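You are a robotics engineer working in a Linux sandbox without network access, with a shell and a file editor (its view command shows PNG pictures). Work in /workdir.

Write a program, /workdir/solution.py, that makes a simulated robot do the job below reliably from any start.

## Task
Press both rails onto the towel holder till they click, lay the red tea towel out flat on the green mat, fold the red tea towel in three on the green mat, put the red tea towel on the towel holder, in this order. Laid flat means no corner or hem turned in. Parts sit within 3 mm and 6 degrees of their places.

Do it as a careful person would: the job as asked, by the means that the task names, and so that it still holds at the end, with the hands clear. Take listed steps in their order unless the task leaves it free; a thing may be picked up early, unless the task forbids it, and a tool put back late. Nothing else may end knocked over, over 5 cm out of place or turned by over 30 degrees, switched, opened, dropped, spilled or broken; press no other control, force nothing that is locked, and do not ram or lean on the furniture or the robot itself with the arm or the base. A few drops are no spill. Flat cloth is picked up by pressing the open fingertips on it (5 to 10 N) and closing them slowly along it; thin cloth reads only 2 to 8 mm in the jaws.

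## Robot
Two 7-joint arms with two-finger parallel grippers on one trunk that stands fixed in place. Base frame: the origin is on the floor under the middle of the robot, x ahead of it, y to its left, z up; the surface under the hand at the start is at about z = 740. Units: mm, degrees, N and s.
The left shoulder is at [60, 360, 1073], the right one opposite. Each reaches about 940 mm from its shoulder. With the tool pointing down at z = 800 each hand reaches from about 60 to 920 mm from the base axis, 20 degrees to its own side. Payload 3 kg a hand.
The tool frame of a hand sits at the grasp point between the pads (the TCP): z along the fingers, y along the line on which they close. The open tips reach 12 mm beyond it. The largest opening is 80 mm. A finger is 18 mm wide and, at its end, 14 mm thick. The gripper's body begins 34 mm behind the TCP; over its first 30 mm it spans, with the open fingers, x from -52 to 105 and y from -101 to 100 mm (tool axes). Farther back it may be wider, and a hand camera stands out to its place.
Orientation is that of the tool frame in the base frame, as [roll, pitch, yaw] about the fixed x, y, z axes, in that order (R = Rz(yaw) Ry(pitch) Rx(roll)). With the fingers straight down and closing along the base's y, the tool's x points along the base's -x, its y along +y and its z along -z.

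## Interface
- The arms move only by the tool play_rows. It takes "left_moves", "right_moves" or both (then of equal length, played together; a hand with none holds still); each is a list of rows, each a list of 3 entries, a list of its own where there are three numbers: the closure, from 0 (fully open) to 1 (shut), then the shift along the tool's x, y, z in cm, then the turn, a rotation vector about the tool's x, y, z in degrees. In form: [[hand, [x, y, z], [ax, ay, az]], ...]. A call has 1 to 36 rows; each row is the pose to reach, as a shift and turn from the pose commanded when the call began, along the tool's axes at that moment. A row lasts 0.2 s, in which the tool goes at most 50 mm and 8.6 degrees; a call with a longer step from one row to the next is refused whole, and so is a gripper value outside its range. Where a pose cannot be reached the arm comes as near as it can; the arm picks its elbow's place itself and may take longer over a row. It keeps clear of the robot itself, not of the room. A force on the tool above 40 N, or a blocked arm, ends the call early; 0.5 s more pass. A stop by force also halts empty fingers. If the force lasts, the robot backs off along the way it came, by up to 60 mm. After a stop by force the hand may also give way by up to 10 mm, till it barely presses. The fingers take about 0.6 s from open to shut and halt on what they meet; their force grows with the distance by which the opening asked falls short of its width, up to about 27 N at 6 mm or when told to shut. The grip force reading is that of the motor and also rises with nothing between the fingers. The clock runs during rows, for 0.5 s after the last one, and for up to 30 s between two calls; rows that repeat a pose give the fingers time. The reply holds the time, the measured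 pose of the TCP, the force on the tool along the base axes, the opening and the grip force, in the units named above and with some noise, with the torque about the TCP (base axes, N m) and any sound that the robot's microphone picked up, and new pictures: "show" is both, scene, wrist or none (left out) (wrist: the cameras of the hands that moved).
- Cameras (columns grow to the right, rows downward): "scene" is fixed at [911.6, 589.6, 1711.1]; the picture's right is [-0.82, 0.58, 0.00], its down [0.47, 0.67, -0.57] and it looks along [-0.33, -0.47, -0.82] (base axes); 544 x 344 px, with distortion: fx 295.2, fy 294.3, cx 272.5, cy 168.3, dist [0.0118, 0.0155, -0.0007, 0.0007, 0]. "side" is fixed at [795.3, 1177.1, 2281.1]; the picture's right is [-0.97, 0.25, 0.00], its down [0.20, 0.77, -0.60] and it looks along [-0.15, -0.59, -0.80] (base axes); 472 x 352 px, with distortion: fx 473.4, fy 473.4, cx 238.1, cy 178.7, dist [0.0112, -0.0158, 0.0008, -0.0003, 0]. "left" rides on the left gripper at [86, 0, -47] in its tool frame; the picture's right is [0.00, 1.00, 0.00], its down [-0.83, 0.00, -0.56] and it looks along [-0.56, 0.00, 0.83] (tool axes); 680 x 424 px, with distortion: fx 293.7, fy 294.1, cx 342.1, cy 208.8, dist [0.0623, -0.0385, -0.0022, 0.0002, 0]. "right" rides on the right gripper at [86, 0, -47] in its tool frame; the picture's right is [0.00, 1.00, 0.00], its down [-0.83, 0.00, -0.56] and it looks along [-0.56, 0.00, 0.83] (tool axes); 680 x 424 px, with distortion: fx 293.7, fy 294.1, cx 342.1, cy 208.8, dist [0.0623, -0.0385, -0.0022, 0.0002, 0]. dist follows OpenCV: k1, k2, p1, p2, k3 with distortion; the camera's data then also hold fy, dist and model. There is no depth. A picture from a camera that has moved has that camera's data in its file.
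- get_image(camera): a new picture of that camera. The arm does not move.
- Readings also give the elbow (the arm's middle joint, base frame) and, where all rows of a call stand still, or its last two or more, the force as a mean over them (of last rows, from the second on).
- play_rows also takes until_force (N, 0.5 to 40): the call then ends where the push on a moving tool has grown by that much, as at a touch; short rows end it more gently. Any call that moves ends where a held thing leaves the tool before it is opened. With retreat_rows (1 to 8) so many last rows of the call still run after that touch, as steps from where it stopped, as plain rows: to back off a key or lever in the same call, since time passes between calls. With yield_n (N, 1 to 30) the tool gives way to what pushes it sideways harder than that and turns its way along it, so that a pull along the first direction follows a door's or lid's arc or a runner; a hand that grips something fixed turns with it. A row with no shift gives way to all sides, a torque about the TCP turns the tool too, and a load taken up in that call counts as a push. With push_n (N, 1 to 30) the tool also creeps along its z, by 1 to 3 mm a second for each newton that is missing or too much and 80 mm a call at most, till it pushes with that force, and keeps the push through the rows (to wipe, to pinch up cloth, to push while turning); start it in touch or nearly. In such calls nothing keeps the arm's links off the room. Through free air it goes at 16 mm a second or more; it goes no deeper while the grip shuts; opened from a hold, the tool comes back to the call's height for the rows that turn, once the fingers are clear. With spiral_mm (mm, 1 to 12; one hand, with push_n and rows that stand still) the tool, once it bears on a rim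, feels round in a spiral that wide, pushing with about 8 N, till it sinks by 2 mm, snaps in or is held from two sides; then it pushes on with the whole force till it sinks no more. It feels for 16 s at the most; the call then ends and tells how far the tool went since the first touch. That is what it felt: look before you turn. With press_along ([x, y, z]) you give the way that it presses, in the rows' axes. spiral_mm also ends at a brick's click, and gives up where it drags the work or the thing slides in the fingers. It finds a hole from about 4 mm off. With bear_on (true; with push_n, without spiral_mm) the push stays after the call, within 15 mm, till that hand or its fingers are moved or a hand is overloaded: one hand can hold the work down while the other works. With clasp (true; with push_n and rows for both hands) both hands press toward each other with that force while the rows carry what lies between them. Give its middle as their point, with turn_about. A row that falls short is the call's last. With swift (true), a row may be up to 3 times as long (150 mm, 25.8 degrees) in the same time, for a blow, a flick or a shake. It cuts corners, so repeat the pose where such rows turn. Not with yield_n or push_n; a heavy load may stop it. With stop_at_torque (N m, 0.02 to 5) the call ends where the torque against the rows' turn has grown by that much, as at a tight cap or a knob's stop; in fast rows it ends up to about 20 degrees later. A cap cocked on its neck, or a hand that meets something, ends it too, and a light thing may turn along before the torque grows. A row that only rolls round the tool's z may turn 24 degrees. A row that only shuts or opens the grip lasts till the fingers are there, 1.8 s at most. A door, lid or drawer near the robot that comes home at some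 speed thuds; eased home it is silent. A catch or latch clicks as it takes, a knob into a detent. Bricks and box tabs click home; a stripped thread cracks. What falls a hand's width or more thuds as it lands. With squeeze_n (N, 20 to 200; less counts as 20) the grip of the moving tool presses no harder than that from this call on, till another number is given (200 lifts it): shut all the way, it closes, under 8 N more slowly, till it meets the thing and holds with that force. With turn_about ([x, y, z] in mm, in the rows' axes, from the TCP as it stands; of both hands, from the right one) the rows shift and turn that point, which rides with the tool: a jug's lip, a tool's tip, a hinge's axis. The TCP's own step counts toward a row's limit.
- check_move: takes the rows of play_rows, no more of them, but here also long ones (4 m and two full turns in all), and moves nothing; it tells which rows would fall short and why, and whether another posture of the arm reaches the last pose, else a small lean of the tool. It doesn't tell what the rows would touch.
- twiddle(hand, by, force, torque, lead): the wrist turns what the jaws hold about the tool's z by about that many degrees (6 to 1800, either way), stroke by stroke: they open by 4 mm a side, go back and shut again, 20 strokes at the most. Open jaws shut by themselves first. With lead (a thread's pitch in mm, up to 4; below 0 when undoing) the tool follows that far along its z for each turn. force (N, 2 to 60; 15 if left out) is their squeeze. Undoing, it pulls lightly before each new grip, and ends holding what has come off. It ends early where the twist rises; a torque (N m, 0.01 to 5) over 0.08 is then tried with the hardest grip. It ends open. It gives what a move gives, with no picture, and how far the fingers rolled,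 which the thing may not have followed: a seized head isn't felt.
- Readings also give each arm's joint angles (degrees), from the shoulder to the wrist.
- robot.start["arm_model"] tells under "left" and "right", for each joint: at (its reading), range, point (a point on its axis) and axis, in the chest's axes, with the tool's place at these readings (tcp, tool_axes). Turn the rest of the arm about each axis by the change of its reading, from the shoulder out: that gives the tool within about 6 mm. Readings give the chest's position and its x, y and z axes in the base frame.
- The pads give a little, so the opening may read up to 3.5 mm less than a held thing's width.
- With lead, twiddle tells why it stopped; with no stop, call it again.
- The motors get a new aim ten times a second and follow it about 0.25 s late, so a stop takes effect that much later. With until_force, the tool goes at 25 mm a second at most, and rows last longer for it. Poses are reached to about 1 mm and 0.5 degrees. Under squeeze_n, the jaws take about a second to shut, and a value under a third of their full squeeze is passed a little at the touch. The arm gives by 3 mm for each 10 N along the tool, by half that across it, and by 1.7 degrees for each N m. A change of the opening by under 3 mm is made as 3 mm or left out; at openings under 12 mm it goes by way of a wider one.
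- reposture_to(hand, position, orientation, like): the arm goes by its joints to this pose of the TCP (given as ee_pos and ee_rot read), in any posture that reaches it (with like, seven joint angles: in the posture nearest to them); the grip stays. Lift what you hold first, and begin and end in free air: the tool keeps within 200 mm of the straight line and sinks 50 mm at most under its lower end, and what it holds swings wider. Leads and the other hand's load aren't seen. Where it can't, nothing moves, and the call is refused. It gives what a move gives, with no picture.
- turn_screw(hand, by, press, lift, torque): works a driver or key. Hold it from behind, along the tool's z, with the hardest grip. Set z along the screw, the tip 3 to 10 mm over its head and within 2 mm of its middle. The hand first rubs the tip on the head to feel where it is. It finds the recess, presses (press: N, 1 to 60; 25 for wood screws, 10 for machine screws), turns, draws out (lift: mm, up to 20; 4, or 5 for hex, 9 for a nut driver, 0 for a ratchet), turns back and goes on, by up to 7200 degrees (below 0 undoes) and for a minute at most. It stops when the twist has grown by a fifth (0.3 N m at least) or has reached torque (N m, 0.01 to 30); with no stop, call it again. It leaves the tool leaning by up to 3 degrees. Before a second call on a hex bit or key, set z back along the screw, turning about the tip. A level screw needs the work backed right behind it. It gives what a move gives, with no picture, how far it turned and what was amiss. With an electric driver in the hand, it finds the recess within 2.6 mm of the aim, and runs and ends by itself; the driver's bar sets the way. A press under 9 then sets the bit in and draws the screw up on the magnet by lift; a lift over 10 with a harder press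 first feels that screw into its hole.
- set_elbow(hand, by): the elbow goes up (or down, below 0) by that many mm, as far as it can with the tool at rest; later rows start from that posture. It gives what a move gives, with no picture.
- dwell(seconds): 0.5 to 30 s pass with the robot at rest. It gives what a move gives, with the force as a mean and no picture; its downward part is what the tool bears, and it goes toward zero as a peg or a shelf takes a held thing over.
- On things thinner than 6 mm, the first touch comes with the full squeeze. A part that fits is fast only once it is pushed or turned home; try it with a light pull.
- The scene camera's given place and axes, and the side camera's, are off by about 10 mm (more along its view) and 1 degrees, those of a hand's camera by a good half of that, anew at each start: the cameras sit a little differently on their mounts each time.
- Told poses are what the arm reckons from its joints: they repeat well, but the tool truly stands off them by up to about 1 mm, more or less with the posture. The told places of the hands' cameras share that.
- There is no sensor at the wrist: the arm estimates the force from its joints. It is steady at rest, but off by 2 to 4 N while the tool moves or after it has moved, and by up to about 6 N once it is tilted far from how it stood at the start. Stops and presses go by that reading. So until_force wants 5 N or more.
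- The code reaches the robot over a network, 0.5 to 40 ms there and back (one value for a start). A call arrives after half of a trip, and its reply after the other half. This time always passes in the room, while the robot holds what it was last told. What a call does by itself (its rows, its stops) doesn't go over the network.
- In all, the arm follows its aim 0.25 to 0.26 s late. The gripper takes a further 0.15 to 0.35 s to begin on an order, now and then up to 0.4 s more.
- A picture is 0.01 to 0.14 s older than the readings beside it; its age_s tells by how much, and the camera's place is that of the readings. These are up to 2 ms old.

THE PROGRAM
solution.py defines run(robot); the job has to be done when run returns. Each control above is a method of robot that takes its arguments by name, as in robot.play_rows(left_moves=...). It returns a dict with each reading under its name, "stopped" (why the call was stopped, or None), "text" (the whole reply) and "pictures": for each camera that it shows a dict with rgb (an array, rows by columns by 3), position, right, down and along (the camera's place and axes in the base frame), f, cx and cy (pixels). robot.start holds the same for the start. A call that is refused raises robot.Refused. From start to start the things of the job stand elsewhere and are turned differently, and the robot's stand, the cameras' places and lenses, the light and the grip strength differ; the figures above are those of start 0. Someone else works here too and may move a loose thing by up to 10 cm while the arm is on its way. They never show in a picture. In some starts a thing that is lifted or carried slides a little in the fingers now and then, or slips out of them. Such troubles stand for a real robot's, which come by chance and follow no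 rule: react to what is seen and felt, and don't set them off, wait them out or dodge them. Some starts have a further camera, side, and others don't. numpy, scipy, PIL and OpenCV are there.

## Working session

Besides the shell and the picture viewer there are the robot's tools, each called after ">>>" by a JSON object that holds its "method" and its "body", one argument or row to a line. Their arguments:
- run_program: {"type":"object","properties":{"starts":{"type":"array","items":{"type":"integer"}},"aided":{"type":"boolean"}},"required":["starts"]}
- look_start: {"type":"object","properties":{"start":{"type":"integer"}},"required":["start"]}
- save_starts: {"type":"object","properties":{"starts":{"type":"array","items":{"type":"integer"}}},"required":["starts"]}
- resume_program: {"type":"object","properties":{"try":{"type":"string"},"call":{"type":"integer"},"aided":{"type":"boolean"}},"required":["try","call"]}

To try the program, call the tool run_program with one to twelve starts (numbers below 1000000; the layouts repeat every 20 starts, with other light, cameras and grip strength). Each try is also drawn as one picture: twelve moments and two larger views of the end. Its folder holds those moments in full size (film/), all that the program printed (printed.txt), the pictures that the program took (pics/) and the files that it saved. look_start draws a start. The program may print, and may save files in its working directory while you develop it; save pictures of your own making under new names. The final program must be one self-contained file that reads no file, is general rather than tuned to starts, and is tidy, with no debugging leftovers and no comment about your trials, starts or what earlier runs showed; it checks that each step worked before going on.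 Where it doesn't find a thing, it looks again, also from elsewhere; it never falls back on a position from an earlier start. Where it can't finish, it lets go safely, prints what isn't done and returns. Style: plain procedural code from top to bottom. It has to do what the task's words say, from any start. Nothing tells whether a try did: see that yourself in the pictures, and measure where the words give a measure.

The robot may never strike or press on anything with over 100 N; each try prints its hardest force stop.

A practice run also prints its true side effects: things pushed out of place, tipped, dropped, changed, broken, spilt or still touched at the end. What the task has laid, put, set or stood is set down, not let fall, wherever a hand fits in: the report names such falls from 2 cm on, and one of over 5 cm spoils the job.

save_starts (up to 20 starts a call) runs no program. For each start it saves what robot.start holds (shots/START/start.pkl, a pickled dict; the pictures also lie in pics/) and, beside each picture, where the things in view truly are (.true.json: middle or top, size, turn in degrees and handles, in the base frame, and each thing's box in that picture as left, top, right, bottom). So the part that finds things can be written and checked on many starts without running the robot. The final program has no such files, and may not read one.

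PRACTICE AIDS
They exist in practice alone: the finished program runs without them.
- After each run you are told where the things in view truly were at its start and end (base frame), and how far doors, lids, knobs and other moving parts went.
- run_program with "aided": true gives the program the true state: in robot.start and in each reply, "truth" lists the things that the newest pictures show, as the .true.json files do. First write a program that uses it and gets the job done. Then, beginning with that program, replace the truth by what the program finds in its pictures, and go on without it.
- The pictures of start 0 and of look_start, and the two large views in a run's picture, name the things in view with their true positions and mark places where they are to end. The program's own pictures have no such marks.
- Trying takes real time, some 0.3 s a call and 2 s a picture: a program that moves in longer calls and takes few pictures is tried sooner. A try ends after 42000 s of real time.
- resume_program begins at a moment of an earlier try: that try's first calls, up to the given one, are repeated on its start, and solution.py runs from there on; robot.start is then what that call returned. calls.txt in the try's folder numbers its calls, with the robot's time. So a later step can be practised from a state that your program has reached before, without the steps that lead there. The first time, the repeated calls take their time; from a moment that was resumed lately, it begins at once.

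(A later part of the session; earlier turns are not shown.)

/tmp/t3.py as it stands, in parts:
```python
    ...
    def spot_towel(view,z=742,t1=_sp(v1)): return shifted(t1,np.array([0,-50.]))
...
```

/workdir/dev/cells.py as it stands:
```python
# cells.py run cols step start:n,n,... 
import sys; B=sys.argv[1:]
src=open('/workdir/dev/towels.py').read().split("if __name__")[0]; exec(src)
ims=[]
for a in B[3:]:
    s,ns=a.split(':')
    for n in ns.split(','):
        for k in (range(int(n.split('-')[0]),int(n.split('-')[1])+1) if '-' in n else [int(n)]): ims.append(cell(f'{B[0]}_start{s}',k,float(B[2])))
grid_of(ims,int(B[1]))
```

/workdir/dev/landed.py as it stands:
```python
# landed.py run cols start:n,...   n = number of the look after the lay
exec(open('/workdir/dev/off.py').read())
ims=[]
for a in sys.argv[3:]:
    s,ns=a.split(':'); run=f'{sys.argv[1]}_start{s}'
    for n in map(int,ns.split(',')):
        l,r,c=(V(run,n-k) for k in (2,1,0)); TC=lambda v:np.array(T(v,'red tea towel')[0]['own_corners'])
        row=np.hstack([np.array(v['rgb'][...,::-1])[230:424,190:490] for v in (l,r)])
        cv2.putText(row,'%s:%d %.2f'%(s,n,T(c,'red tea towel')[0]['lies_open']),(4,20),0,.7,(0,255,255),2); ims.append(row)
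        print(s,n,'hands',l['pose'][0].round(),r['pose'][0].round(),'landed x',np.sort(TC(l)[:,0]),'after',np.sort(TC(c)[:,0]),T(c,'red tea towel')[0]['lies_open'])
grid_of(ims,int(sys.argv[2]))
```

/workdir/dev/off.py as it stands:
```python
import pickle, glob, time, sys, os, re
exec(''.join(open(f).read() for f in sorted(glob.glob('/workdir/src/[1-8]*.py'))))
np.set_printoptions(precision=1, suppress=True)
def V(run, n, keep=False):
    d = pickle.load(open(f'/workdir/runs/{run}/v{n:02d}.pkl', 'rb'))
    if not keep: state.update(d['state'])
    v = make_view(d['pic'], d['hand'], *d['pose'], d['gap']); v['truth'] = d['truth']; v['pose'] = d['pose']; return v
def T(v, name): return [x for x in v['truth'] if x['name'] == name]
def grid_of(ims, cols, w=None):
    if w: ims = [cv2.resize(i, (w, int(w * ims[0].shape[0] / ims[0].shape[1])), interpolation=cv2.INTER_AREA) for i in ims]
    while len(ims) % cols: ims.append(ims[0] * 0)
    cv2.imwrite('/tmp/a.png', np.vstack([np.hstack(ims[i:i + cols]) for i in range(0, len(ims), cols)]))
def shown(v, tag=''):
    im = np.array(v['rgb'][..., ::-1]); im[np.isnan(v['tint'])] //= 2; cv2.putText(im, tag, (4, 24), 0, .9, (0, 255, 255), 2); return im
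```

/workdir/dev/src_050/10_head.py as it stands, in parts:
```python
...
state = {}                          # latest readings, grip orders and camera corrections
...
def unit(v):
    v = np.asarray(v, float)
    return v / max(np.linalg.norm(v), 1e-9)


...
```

View /tmp/a.png

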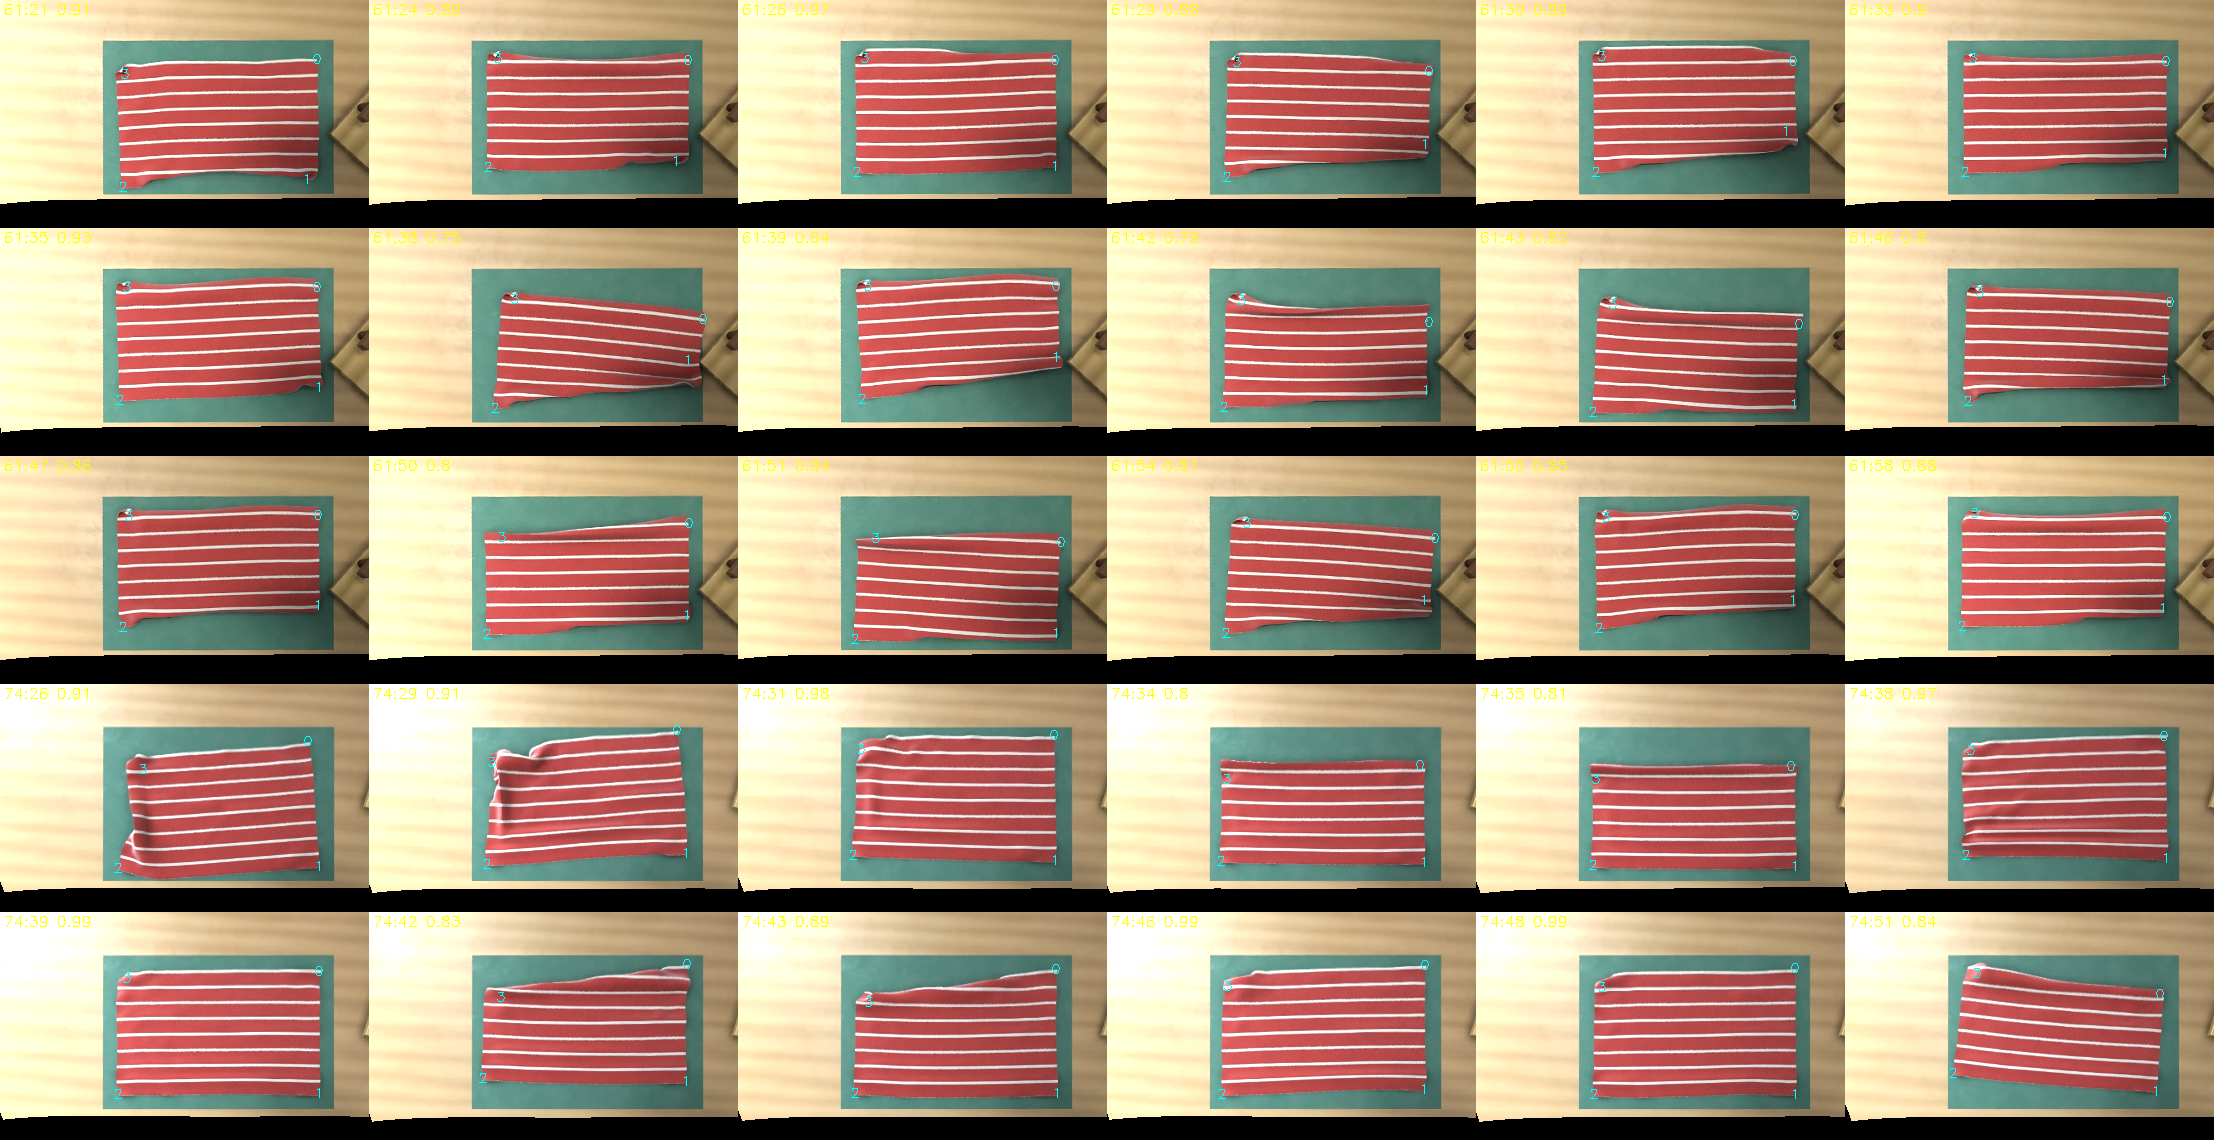

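```bash
cd /workdir; python3 dev/cells.py 050 6 2.2 63:31,32,35,36,39,42,43,46,47,50,51,53 68:19,20,23,24,27,30,33,34,35,38,39,42 76:20,21,24,25 65:33,34; python3 - <<'E'
exec(open('/workdir/dev/off.py').read())
v=V('050_start74',39); print(T(v,'red tea towel'))
E
head -50 dev/body_rub.py dev/body_pull.py dev/body_plough1.py dev/body_catch.py; cat dev/mk.py
```

```text
[{'name': 'red tea towel', 'centre': [618.0, -104.0, 742.0], 'corners': [[479.0, 115.0, 746.0], [480.0, -326.0, 744.0], [750.0, -326.0, 754.0], [735.0, 113.0, 741.0]], 'top_z': 754.0, 'own_corners': [[750.0, -326.0, 754.0], [480.0, -326.0, 744.0], [479.0, 115.0, 746.0], [733.0, 97.0, 741.0]], 'lies_open': 0.99}]
==> dev/body_rub.py <==
def where(robot):
    r = robot.get_image(camera='right'); _D['calls'] += 1
    return [(t['centre'], t['yaw']) for t in r['truth'] if t['name'] == 'towel holder' and 'centre' in t]
def rub(robot, xy, course, yaw, pitch, deep, step, distance=50):
    axes = down(yaw, pitch)
    z = BOARD_TOP + 12 * abs(axes[2, 2]) + 9 * abs(axes[2, 0])
    go_alone(robot, 'right', (at(xy, 830), axes, 76))
    before = where(robot)
    travel(robot, right=[(at(xy, z + 8), axes)])
    travel(robot, step=3, rest=2, right=[(at(xy, z - deep), axes)])
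    _log('pressed', _fmt(pose('right')[0]), state['readings']['right_contact_force'], z)
    for part in (0.5, 1):
        goal = at(xy + part * distance * way(course), z - deep)
        start, ax = pose('right')
        n = int(distance / 2 / step)
        play(robot, {'right': [(start + at(s / n * distance / 2 * way(course), 0), ax, 76) for s in range(1, n + 1)]})
        _log('slid', _fmt(pose('right')[0]), state['readings']['right_contact_force'], state['readings']['stopped'])
    lift_off(robot, ['right'])
    after = where(robot)
    _log('RESULT', course, yaw, pitch, deep, step, before, after)
    return np.array(after[0][0][:2]) if after else xy
def trial(robot):
    xy = np.array([693., -398.])
    xy = rub(robot, xy, -107, 73, 0, 4, 5)
    xy = rub(robot, xy, 73, 73, 0, 7, 5)
    xy = rub(robot, xy, -107, 73, -12, 4, 5)
    xy = rub(robot, xy, 73, 73, 15, 4, 5)
    xy = rub(robot, xy, -107, -17, 0, 4, 5)

==> dev/body_pull.py <==
def trial(robot):
    look_at_holder(robot)
    home = state['board']['xy'].copy()
    _log('clear', clear_mat(robot), _fmt(state['board']), _fmt(state['rails']))
    _log('back', slide_holder(robot, home), _fmt(state['board']), _fmt(state['rails']))
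    _log('away', slide_holder(robot, home + [-20, -130]), _fmt(state['board']), _fmt(state['rails']))
    _log('back', slide_holder(robot, home), _fmt(state['board']), _fmt(state['rails']))

==> dev/body_plough1.py <==
def plough(robot, ends, opening, beyond, roll, force, side):
    spots = {hand: (end['xy'] + 10 * end['long'] + (opening / 2 - beyond) * end['inward'], heading(end['long'])) for hand, end in zip(HANDS, ends)}
    poses, _ = pinch_poses(spots)
    poses = {hand: (touch, Rotation.from_rotvec(roll * np.cross([0, 0, 1], at(-end['inward'], 0)), degrees=True).as_matrix() @ axes)
             for (hand, (touch, axes)), end in zip(poses.items(), ends)}
    go(robot, **{hand: (touch + [0, 0, 60], axes, opening) for hand, (touch, axes) in poses.items()})
    travel(robot, **{hand: [(touch + [0, 0, rise], axes) for rise in (30, 18, 8, 0)] for hand, (touch, axes) in poses.items()})
    widths = [opening] * 3 + list(np.arange(opening - 10, 0, -10)) + [0, 0]
    play(robot, {hand: [pose(hand) + (width,) for width in widths] for hand in spots}, push_n=force)
    travel(robot, rest=1, **{hand: [(pose(hand)[0] + [0, 0, 14], pose(hand)[1]), (pose(hand)[0] + [-8 * side, 0, 50], pose(hand)[1])] for hand in spots})
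    _log('CAUGHT', opening, beyond, roll, force, gap('left'), gap('right'))
    photo(robot, 'left'); photo(robot, 'right')
    travel(robot, step=20, **{hand: [(touch + [12 * side, 0, 22], axes), (touch + [16 * side, 0, 4], axes)] for hand, (touch, axes) in poses.items()})
    here = {hand: pose(hand) for hand in HANDS}
    play(robot, {hand: [(position + [on * side, 0, rise], axes, 70) for on, rise in ((0, 0), (4, 1), (12, 2), (20, 3), (20, 3), (26, 18), (42, 28), (50, 70))] for hand, (position, axes) in here.items()})
def trial(robot):
    for side, opening, beyond, roll, force in ((1, 80, 4, 1.5, 8), (-1, 50, 5, 1.5, 8), (1, 64, 16, 1.5, 8)):
        towel = look_at_towel(robot, np.array([632., -124]))
        plough(robot, hem_ends(towel, true_corners(towel), side), opening, beyond, roll, force, side)
    towel = look_at_towel(robot, np.array([632., -124]))

==> dev/body_catch.py <==
def one(robot, edge, back):
    opening = 80
    grip = edge + 36 * back
    roll = ROLL * np.sign(back[1])
    axes = down(-1.5, 0, roll)
    go_alone(robot, 'right', (at(grip, TABLE + 70), axes, opening))
    travel(robot, right=[(at(grip, TABLE + z), axes) for z in (45, 33, 24, 17)])
    p = pose('right')[0]
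    widths = [opening] * 3 + list(np.linspace(opening, 0, STEPS + 1)[1:]) + [0]
    _log('tips', p + axes @ [0, 47, 12], p + axes @ [0, -47, 12])
    play(robot, {'right': [(p + at(back * FOLLOW * (opening - w) / 2, 0), axes, w) for w in widths]}, push_n=FORCE)
    _log('PINCH', pose('right')[0], state['readings']['right_contact_force'], gap('right'))
    grip = pose('right')[0][:2]
    travel(robot, step=25, right=[(at(grip, TABLE + 30), axes), (at(grip + 35 * back, TABLE + 115), axes)])
    peek(robot, 'lifted')
    photo(robot, 'right')
    grip = grip - 30 * back
    travel(robot, step=25, right=[(at(grip + 12 * back, TABLE + 60), axes), (at(grip, TABLE + 20), axes)])
    play(robot, {'right': [(at(grip + s * 36 * back, TABLE + 12.5), axes, 78 * w) for s, w in ((0, 0), (0, 0.25), (0.25, 0.5), (0.5, 0.75), (0.75, 1), (1, 1), (1, 1))]})
    lift_off(robot, ['right'])
    return look_at_towel(robot, np.array([594., -19]), 'right')
def trial(robot):
    towel = one(robot, np.array([597.3, 122.]), way(-90))
    strip = towel['points'][np.abs(towel['points'][:, 0] - towel['xy'][0]) < 15]
    one(robot, np.array([towel['xy'][0], strip[:, 1].min()]), way(90))
# mk.py run vNN body.py : builds a dev solution.py that resumes with the state saved at that photo
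import sys, pickle, base64, subprocess, re
run, n, body = sys.argv[1:4]
d = pickle.load(open(f'/workdir/runs/{run}/v{int(n):02d}.pkl', 'rb'))
src = f'''
import pickle, base64
def run(robot):
    state.update(pickle.loads(base64.b64decode({base64.b64encode(pickle.dumps(d['state'])).decode()!r})))
    state['readings'] = robot.start; state.setdefault('popped', False); state.setdefault('clicked', set([1, -1])); state.setdefault('rails', [])
    _D['calls'] = {int(re.search(r'photo v%02d \w+ call (\d+)' % int(n), open(f'/workdir/runs/{run}/log.txt').read()).group(1))}
    trial(robot)
''' + open(body).read()
open('/tmp/resume_run.py', 'w').write(src)
subprocess.run(['/workdir/build.sh', 'dev', '/tmp/resume_run.py'])
print(re.search(r'photo v%02d \w+ call (\d+)' % int(n), open(f'/workdir/runs/{run}/log.txt').read()).group(0))
```

View /tmp/a.png

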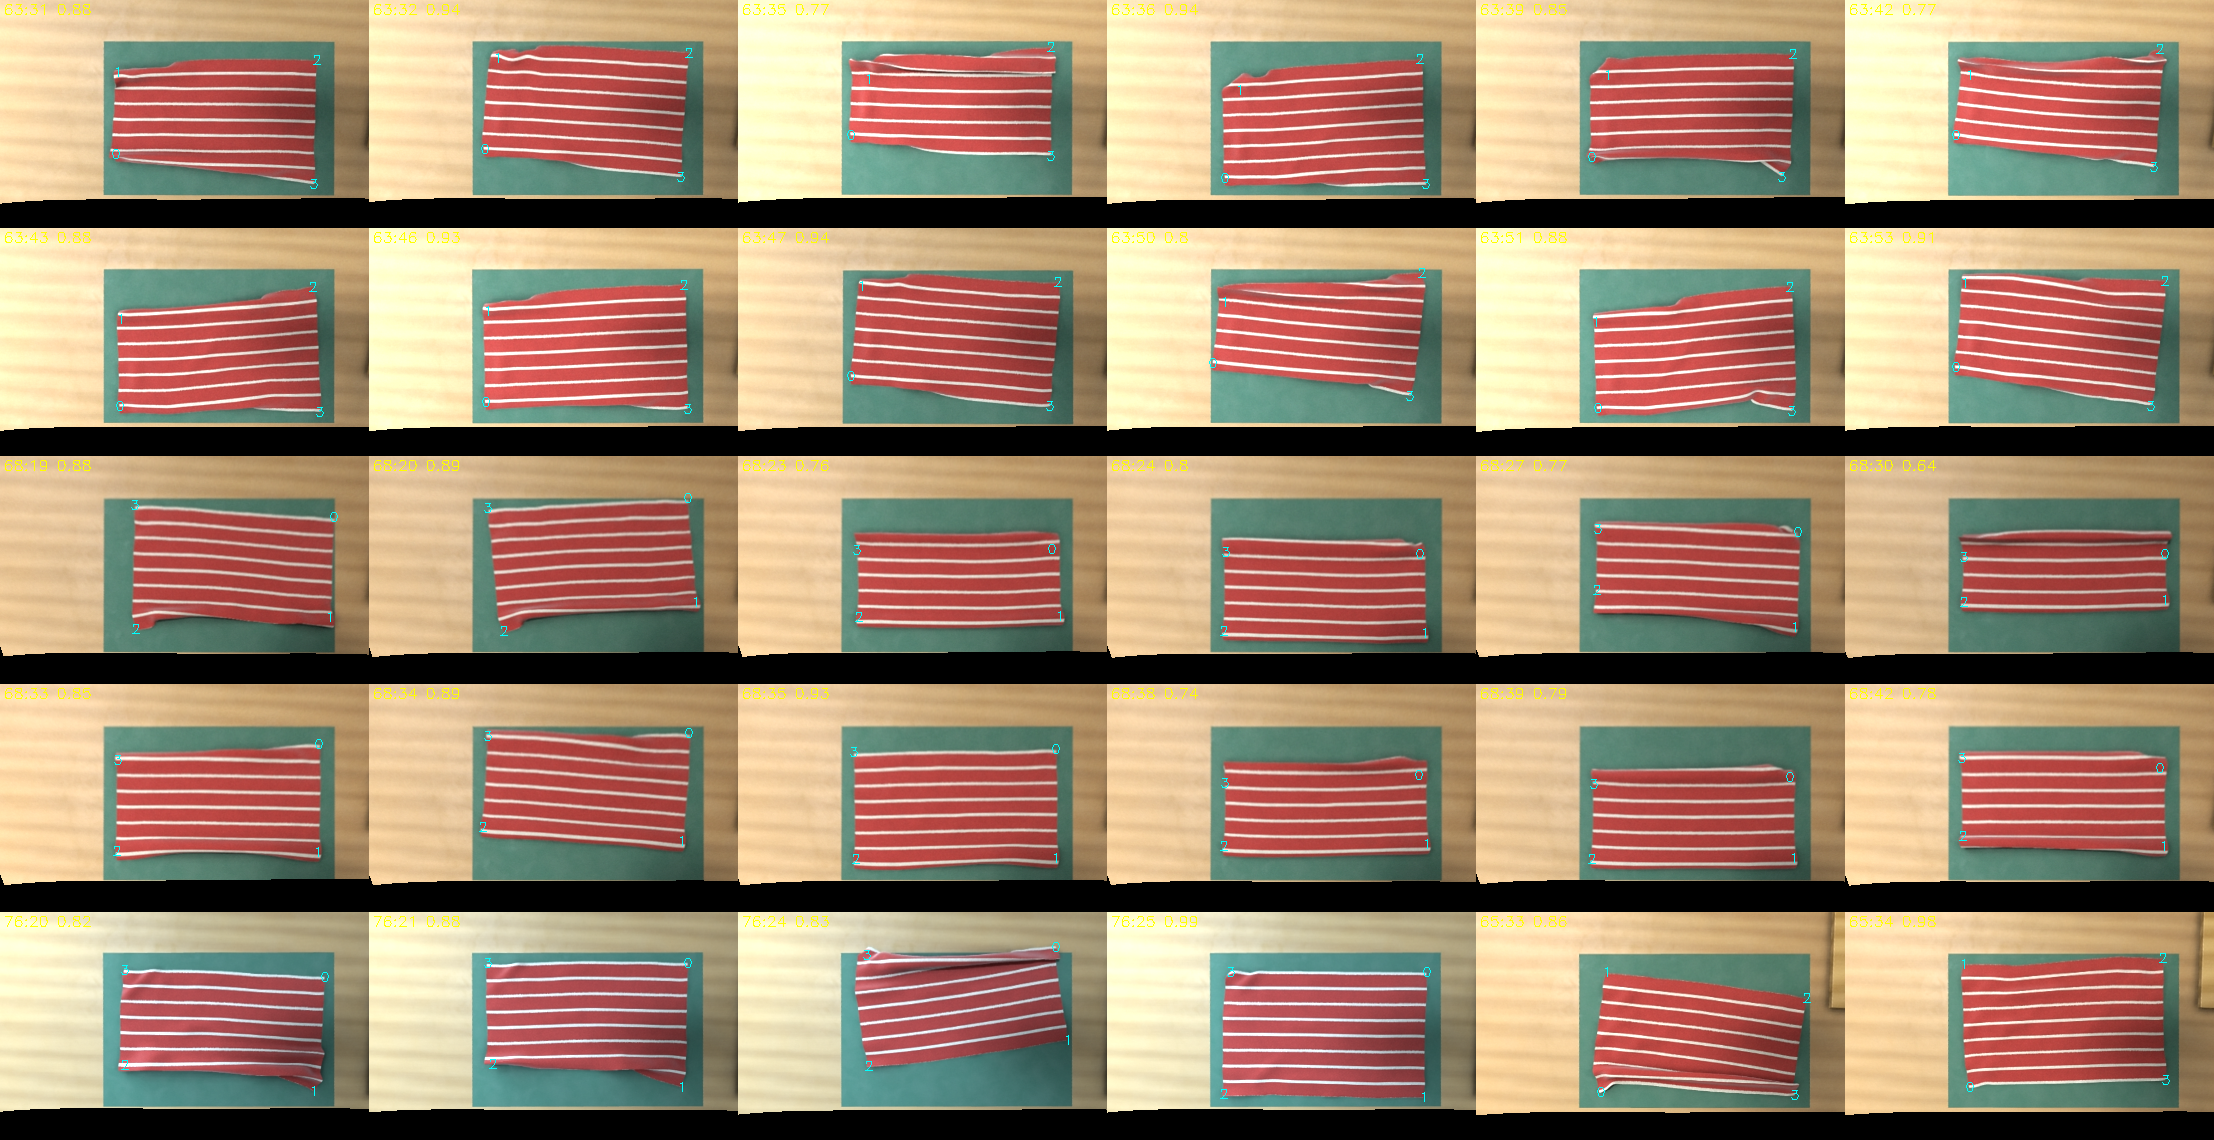

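```bash
cd /workdir; python3 dev/landed.py 050 3 68:23,27,38 74:34,38,46 76:24 65:33 71:24 61:24,29,42; for d in 013 020 044 045; do echo == $d; awk '/^def lay_flat/,/^def first_tip|^def open_out|^def spread/' dev/src_$d/60_cloth.py | head -24; done; grep -l CAUGHT runs/*/log.txt
```

```text
68 23 hands [672. 103. 757.] [ 674. -308.  756.] landed x [511. 514. 650. 664.] after [523. 526. 672. 674.] 0.76
68 27 hands [566. 111. 764.] [ 564. -320.  758.] landed x [566. 579. 707. 727.] after [502. 583. 710. 718.] 0.77
68 38 hands [675. 106. 758.] [ 676. -315.  759.] landed x [507. 510. 644. 666.] after [521. 526. 660. 677.] 0.74
74 34 hands [673. 102. 756.] [ 676. -313.  759.] landed x [473. 478. 655. 686.] after [488. 490. 670. 701.] 0.8
74 38 hands [565. 109. 758.] [ 565. -324.  757.] landed x [549. 550. 750. 764.] after [496. 502. 735. 764.] 0.97
74 46 hands [566. 112. 758.] [ 564. -323.  758.] landed x [548. 549. 728. 779.] after [479. 489. 716. 762.] 0.99
76 24 hands [564. 108. 757.] [ 564. -314.  757.] landed x [370. 405. 576. 580.] after [390. 446. 634. 652.] 0.83
65 33 hands [466. 162. 758.] [ 466. -269.  759.] landed x [449. 451. 656. 659.] after [378. 385. 591. 647.] 0.86
71 24 hands [566. 105. 758.] [ 565. -314.  758.] landed x [365. 377. 578. 582.] after [371. 395. 631. 638.] 0.94
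61 24 hands [673. 251. 757.] [ 674. -165.  759.] landed x [477. 485. 674. 679.] after [509. 522. 745. 749.] 0.89
61 29 hands [563. 255. 757.] [ 566. -164.  758.] landed x [547. 582. 734. 758.] after [488. 560. 720. 741.] 0.88
61 42 hands [673. 258. 757.] [ 674. -168.  763.] landed x [469. 506. 659. 676.] after [484. 521. 671. 719.] 0.79
== 013
== 020
== 044
def lay_flat(robot, onward):
    """Lays the towel on the mat from the long hem whose corners the hands hold."""
    middle = state['mat']['xy']
    end = middle + [onward * 55 + np.clip((540 - middle[0]) / 6, -10, 12), 8]
    if hang_and_lay(robot, CAMERAS_OUT, LONG / 2 - 8, 225, end, onward):
        let_go(robot, HANDS, 70)


def take_anywhere(robot, towel, attempt):
    """Pinches a tip of the towel, on another side from one attempt to the next; returns the hand, or None."""
    hand = 'left' if towel['xy'][1] > state['mat']['xy'][1] - 120 else 'right'
    outward = towel['rim'] - towel['xy']
    merit = np.linalg.norm(outward, axis=1) * (attempt % 3 < 2) + 0.3 * outward @ way(90 + 130 * attempt * (hand == 'left'))
    merit -= 500 * np.array([spare_reach(hand, at(xy, TABLE + 14), down(0, -15)) < 0 for xy in towel['rim']])
    return hand if grip_tip(robot, hand, towel, unit(outward[np.argmax(merit)])) else None


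def take_other_end(robot, first, xy):
    """With the left hand at one corner, the right one takes the other corner of that long hem, if it shows.

    Returns the towel as seen, and that corner if it is held.
    """
    towel = spot_towel(look(robot, 'right', xy, 0, 400))
    held = pose('left')[0][:2]
== 045
def lay_flat(robot, onward):
    """Lays the towel on the mat from the long hem whose corners the hands hold."""
    middle = state['mat']['xy']
    if hang_and_lay(robot, CAMERAS_OUT, LONG / 2 - 8, 225, np.array([max(middle[0] + onward * 100, 375), middle[1]]), onward):
        let_go(robot, HANDS, 70)


def take_anywhere(robot, towel, attempt):
    """Pinches a tip of the towel, on another side from one attempt to the next; returns the hand, or None."""
    hand = 'left' if towel['xy'][1] > state['mat']['xy'][1] - 120 else 'right'
    outward = towel['rim'] - towel['xy']
    merit = np.linalg.norm(outward, axis=1) * (attempt % 3 < 2) + 0.3 * outward @ way(90 + 130 * attempt * (hand == 'left'))
    merit -= 500 * np.array([spare_reach(hand, at(xy, TABLE + 14), down(0, -15)) < 0 for xy in towel['rim']])
    return hand if grip_tip(robot, hand, towel, unit(outward[np.argmax(merit)])) else None


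def take_other_end(robot, first, xy):
    """With the left hand at one corner, the right one takes the other corner of that long hem, if it shows.

    Returns the towel as seen, and that corner if it is held.
    """
    towel = spot_towel(look(robot, 'right', xy, 0, 400))
    held = pose('left')[0][:2]
    mates = [corner for corner in (true_corners(towel) if towel else []) if corner['white'] == first['white']
runs/039_start14/log.txt
```

View /tmp/a.png

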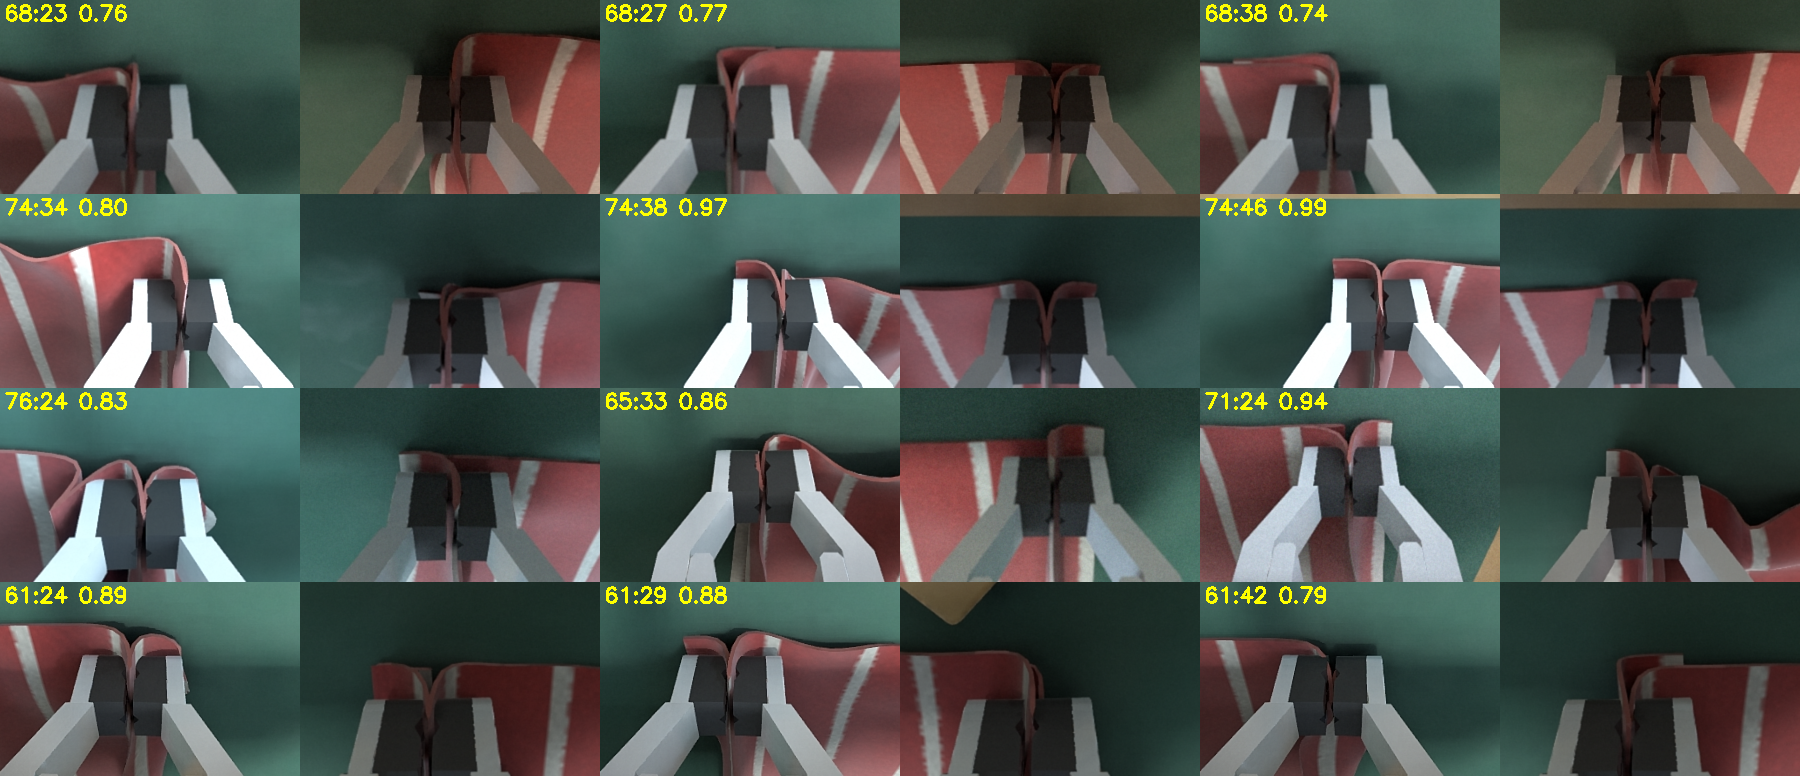

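```bash
cd /workdir; ls runs | cut -d_ -f1 | uniq -c | awk '$1>2' | tr '\n' ';'; cat > dev/persist.py <<'E'
exec(open('/workdir/dev/off.py').read())
def inside(run,n):
    v=V(run,n); state.setdefault('rails',[]); t=spot_towel(v); tr=T(v,'red tea towel')[0]; c=np.array(tr['own_corners'])[:,:2]
    poly=t['rim'].astype(np.float32)
    d=[]
    for k in range(4):
        # how far the rim reaches beyond the corner, across the long hem
        other=c[k^1]; out=unit(c[k]-other); along=unit(c[3-k]-c[k])
        near=t['rim'][(np.abs((t['rim']-c[k])@along-15)<18)&(np.linalg.norm(t['rim']-c[k],axis=1)<80)]
        d.append(((near-c[k])@out).max() if len(near) else 99)
    return c,np.array(d),tr['lies_open']
for f in sorted(sum([glob.glob('/workdir/runs/%s_*/log.txt'%b) for b in sys.argv[1].split(',')],[])):
    run=f.split('/')[-2]; last=None; cur=None; out=[]
    for l in open(f).read().splitlines():
        m=re.search(r'photo v(\d+) \w+ call \d+ ([\d.]+)',l)
        if m: ph=(int(m.group(1)),float(m.group(2)))
        if '< look_at_towel' in l:
            if cur and cur[0][1]>0.72 and ph[1]>0.6:
                try:
                    c,d,o=inside(run,cur[0][0]); c2,d2,o2=inside(run,ph[0])
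                    free=np.argsort(c[:,0]*cur[1])[:2]; held=np.argsort(c[:,0]*cur[1])[2:]
                    print(run,'%d>%d'%(cur[0][0],ph[0]),'+' if cur[1]>0 else '<',o,o2,'free',*['%d:%d>%d'%(k,d[k],d2[k]) for k in free],'held',*['%d:%d>%d'%(k,d[k],d2[k]) for k in held])
                except Exception as e: print(run,cur,e)
            last=ph; cur=None
        if '> lay_flat' in l: cur=(last,1 if '(1' in l else -1)
E
python3 dev/persist.py 044,045,046,050
```

```text
      4 004;      8 005;     12 007;     12 012;     12 013;     12 020;     12 045;     12 050;044_start14 1>4 + 0.98 0.87 free 1:0>0 2:0>0 held 0:-5>4 3:-1>-1
044_start14 5>8 < 0.87 0.84 free 3:0>0 0:4>-2 held 2:0>-1 1:0>-3
044_start14 9>12 + 0.88 0.86 free 1:17>6 2:-1>0 held 0:2>-7 3:-1>0
044_start14 13>16 < 0.94 0.87 free 3:3>1 0:-3>-7 held 2:0>1 1:20>9
045_start40 62>65 + 0.93 0.73 free 1:6>9 2:17>17 held 0:0>-1 3:1>1
045_start40 65>68 < 0.73 0.84 free 0:-1>0 3:1>1 held 2:17>8 1:9>5
045_start41 44>47 + 0.89 0.78 free 0:0>0 3:1>1 held 1:17>5 2:1>-4
045_start42 19>22 + 0.74 0.73 free 2:-1>0 1:13>4 held 3:1>0 0:0>-6
045_start42 22>25 < 0.73 0.74 free 3:0>1 0:-6>0 held 2:0>-2 1:4>17
045_start42 25>28 + 0.74 0.74 free 2:-2>-1 1:17>2 held 3:1>-5 0:0>-5
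045_start42 28>31 < 0.74 0.75 free 3:-5>2 0:-5>0 held 2:-1>-2 1:2>11
045_start42 33>40 + 0.77 0.83 free 2:-2>-1 1:2>-1 held 3:3>-6 0:0>4
045_start46 29>32 < 0.75 0.79 free 3:15>22 0:-2>0 held 1:1>-3 2:-2>-3
045_start46 32>35 < 0.79 0.62 free 3:22>22 0:0>0 held 1:-3>0 2:-3>-2
045_start46 43>50 + 0.84 0.74 free 2:2>-2 1:-2>0 held 3:2>2 0:-1>-4
045_start46 50>53 < 0.74 0.78 free 3:2>1 0:-4>0 held 2:-2>-2 1:0>0
045_start46 55>58 + 0.88 0.75 free 2:2>-2 1:0>0 held 3:2>-1 0:0>-5
045_start46 60>63 < 0.84 0.75 free 0:-2>0 3:1>2 held 1:2>-1 2:-1>-2
045_start46 64>67 + 0.94 0.75 free 1:0>0 2:1>-2 held 3:2>-6 0:0>2
045_start46 67>70 < 0.75 0.75 free 3:-6>1 0:2>2 held 1:0>0 2:-2>-3
045_start47 39>42 + 0.73 0.74 free 1:-1>2 2:-2>-3 held 3:17>1 0:2>3
045_start49 40>43 + 0.73 0.75 free 0:-1>2 3:-4>2 held 2:-3>-2 1:0>2
045_start49 44>47 < 0.92 0.77 free 1:0>-1 2:3>-2 held 3:3>-2 0:2>-1
045_start50 50>53 < 0.98 0.73 free 2:1>0 1:0>1 held 0:0>-3 3:-1>16
045_start50 53>56 + 0.73 0.8 free 0:-3>0 3:16>0 held 1:1>3 2:0>0
045_start52 36>40 < 0.83 0.71 free 1:-3>-1 2:1>-64 held 3:-3>11 0:-18>63
046_start14 1>4 + 0.98 0.77 free 1:0>-1 2:0>0 held 0:-5>-7 3:-1>-4
046_start14 4>7 < 0.77 0.84 free 0:-7>-5 3:-4>-1 held 1:-1>18 2:0>13
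046_start14 7>10 + 0.84 0.84 free 2:13>0 1:18>0 held 0:-5>1 3:-1>34
046_start14 10>13 < 0.84 0.86 free 0:1>1 3:34>-3 held 2:0>0 1:0>15
046_start14 13>16 + 0.86 0.81 free 2:0>0 1:15>0 held 0:1>17 3:-3>40
046_start14 16>19 < 0.81 0.85 free 0:17>0 3:40>0 held 1:0>51 2:0>13
050_start61 21>24 + 0.91 0.89 free 2:0>0 1:-1>1 held 3:21>14 0:0>14
050_start61 26>29 < 0.97 0.88 free 3:22>22 0:15>17 held 1:2>30 2:-1>-2
050_start61 30>33 + 0.89 0.9 free 2:-1>0 1:42>14 held 0:19>16 3:21>9
050_start61 35>38 < 0.93 0.75 free 0:19>15 3:11>15 held 1:-3>48 2:0>-2
050_start61 39>42 + 0.84 0.79 free 2:-1>-2 1:23>15 held 0:20>38 3:14>14
050_start61 43>46 < 0.82 0.8 free 3:14>16 0:24>17 held 1:15>11 2:-2>-2
050_start61 47>50 + 0.86 0.8 free 2:-2>0 1:14>15 held 3:14>12 0:16>16
050_start61 51>54 < 0.84 0.81 free 3:8>12 0:19>16 held 1:14>38 2:-1>-1
050_start61 55>58 + 0.85 0.88 free 2:-1>0 1:12>17 held 3:14>6 0:18>15
050_start63 32>35 + 0.94 0.77 free 3:-2>-3 0:13>10 held 1:21>55 2:0>-1
050_start63 36>39 < 0.94 0.85 free 2:0>0 1:38>40 held 0:15>10 3:-2>-6
050_start63 39>42 + 0.85 0.77 free 3:-6>-3 0:10>14 held 1:40>42 2:0>-1
050_start63 43>46 < 0.88 0.93 free 2:0>1 1:21>21 held 0:13>14 3:-4>-1
050_start63 47>50 + 0.94 0.8 free 3:1>-2 0:15>12 held 1:19>43 2:0>0
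050_start63 53>56 + 0.91 0.77 free 3:-3>-3 0:15>12 held 1:18>38 2:0>0
050_start65 26>29 + 0.89 0.87 free 0:-2>-2 3:0>0 held 2:-1>-1 1:-2>-2
050_start65 30>33 < 0.89 0.86 free 2:-2>1 1:-3>-1 held 3:0>-2 0:-3>0
050_start68 20>23 + 0.89 0.76 free 2:0>18 1:16>16 held 3:-4>36 0:-3>39
050_start68 24>27 < 0.8 0.77 free 3:27>8 0:27>6 held 2:18>48 1:17>18
050_start68 27>30 + 0.77 0.64 free 1:18>21 2:48>17 held 0:6>47 3:8>45
050_start68 35>38 + 0.93 0.74 free 2:20>19 1:18>18 held 3:-4>47 0:-3>42
050_start68 39>42 < 0.79 0.78 free 0:23>27 3:29>17 held 1:19>18 2:18>19
050_start68 43>46 + 0.85 0.65 free 2:19>21 1:21>21 held 0:36>50 3:13>23
050_start68 50>53 + 0.79 0.79 free 1:27>12 2:25>17 held 3:14>31 0:-9>-10
050_start71 21>24 + 0.74 0.94 free 2:-2>0 1:47>-2 held 3:0>-3 0:-1>0
050_start72 50>53 < 0.88 0.81 free 0:1>2 3:42>42 held 2:17>46 1:0>33
050_start74 22>25 + 0.75 0.9 free 1:0>2 2:50>7 held 0:0>-3 3:-5>30
050_start74 26>29 < 0.91 0.91 free 0:-3>-3 3:34>23 held 1:2>1 2:2>1
050_start74 31>34 + 0.98 0.8 free 1:2>2 2:2>1 held 3:24>42 0:-2>9
050_start74 35>38 < 0.81 0.97 free 0:4>3 3:34>18 held 2:2>0 1:2>2
050_start74 39>42 + 0.99 0.83 free 2:1>1 1:2>3 held 3:16>28 0:1>-10
050_start74 43>46 < 0.89 0.99 free 0:-2>-1 3:22>22 held 2:1>1 1:4>1
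050_start74 48>51 + 0.99 0.84 free 2:1>1 1:1>1 held 3:32>18 0:-3>11
050_start74 52>55 < 0.88 0.99 free 3:31>28 0:3>3 held 1:1>1 2:1>1
050_start74 55>58 + 0.99 0.84 free 1:1>1 2:1>1 held 3:28>25 0:3>-9
050_start76 21>24 + 0.88 0.83 free 1:-3>-1 2:0>0 held 3:-1>11 0:0>-2
050_start76 41>44 + 0.91 0.79 free 1:0>-2 2:-2>-2 held 0:18>47 3:32>15
```

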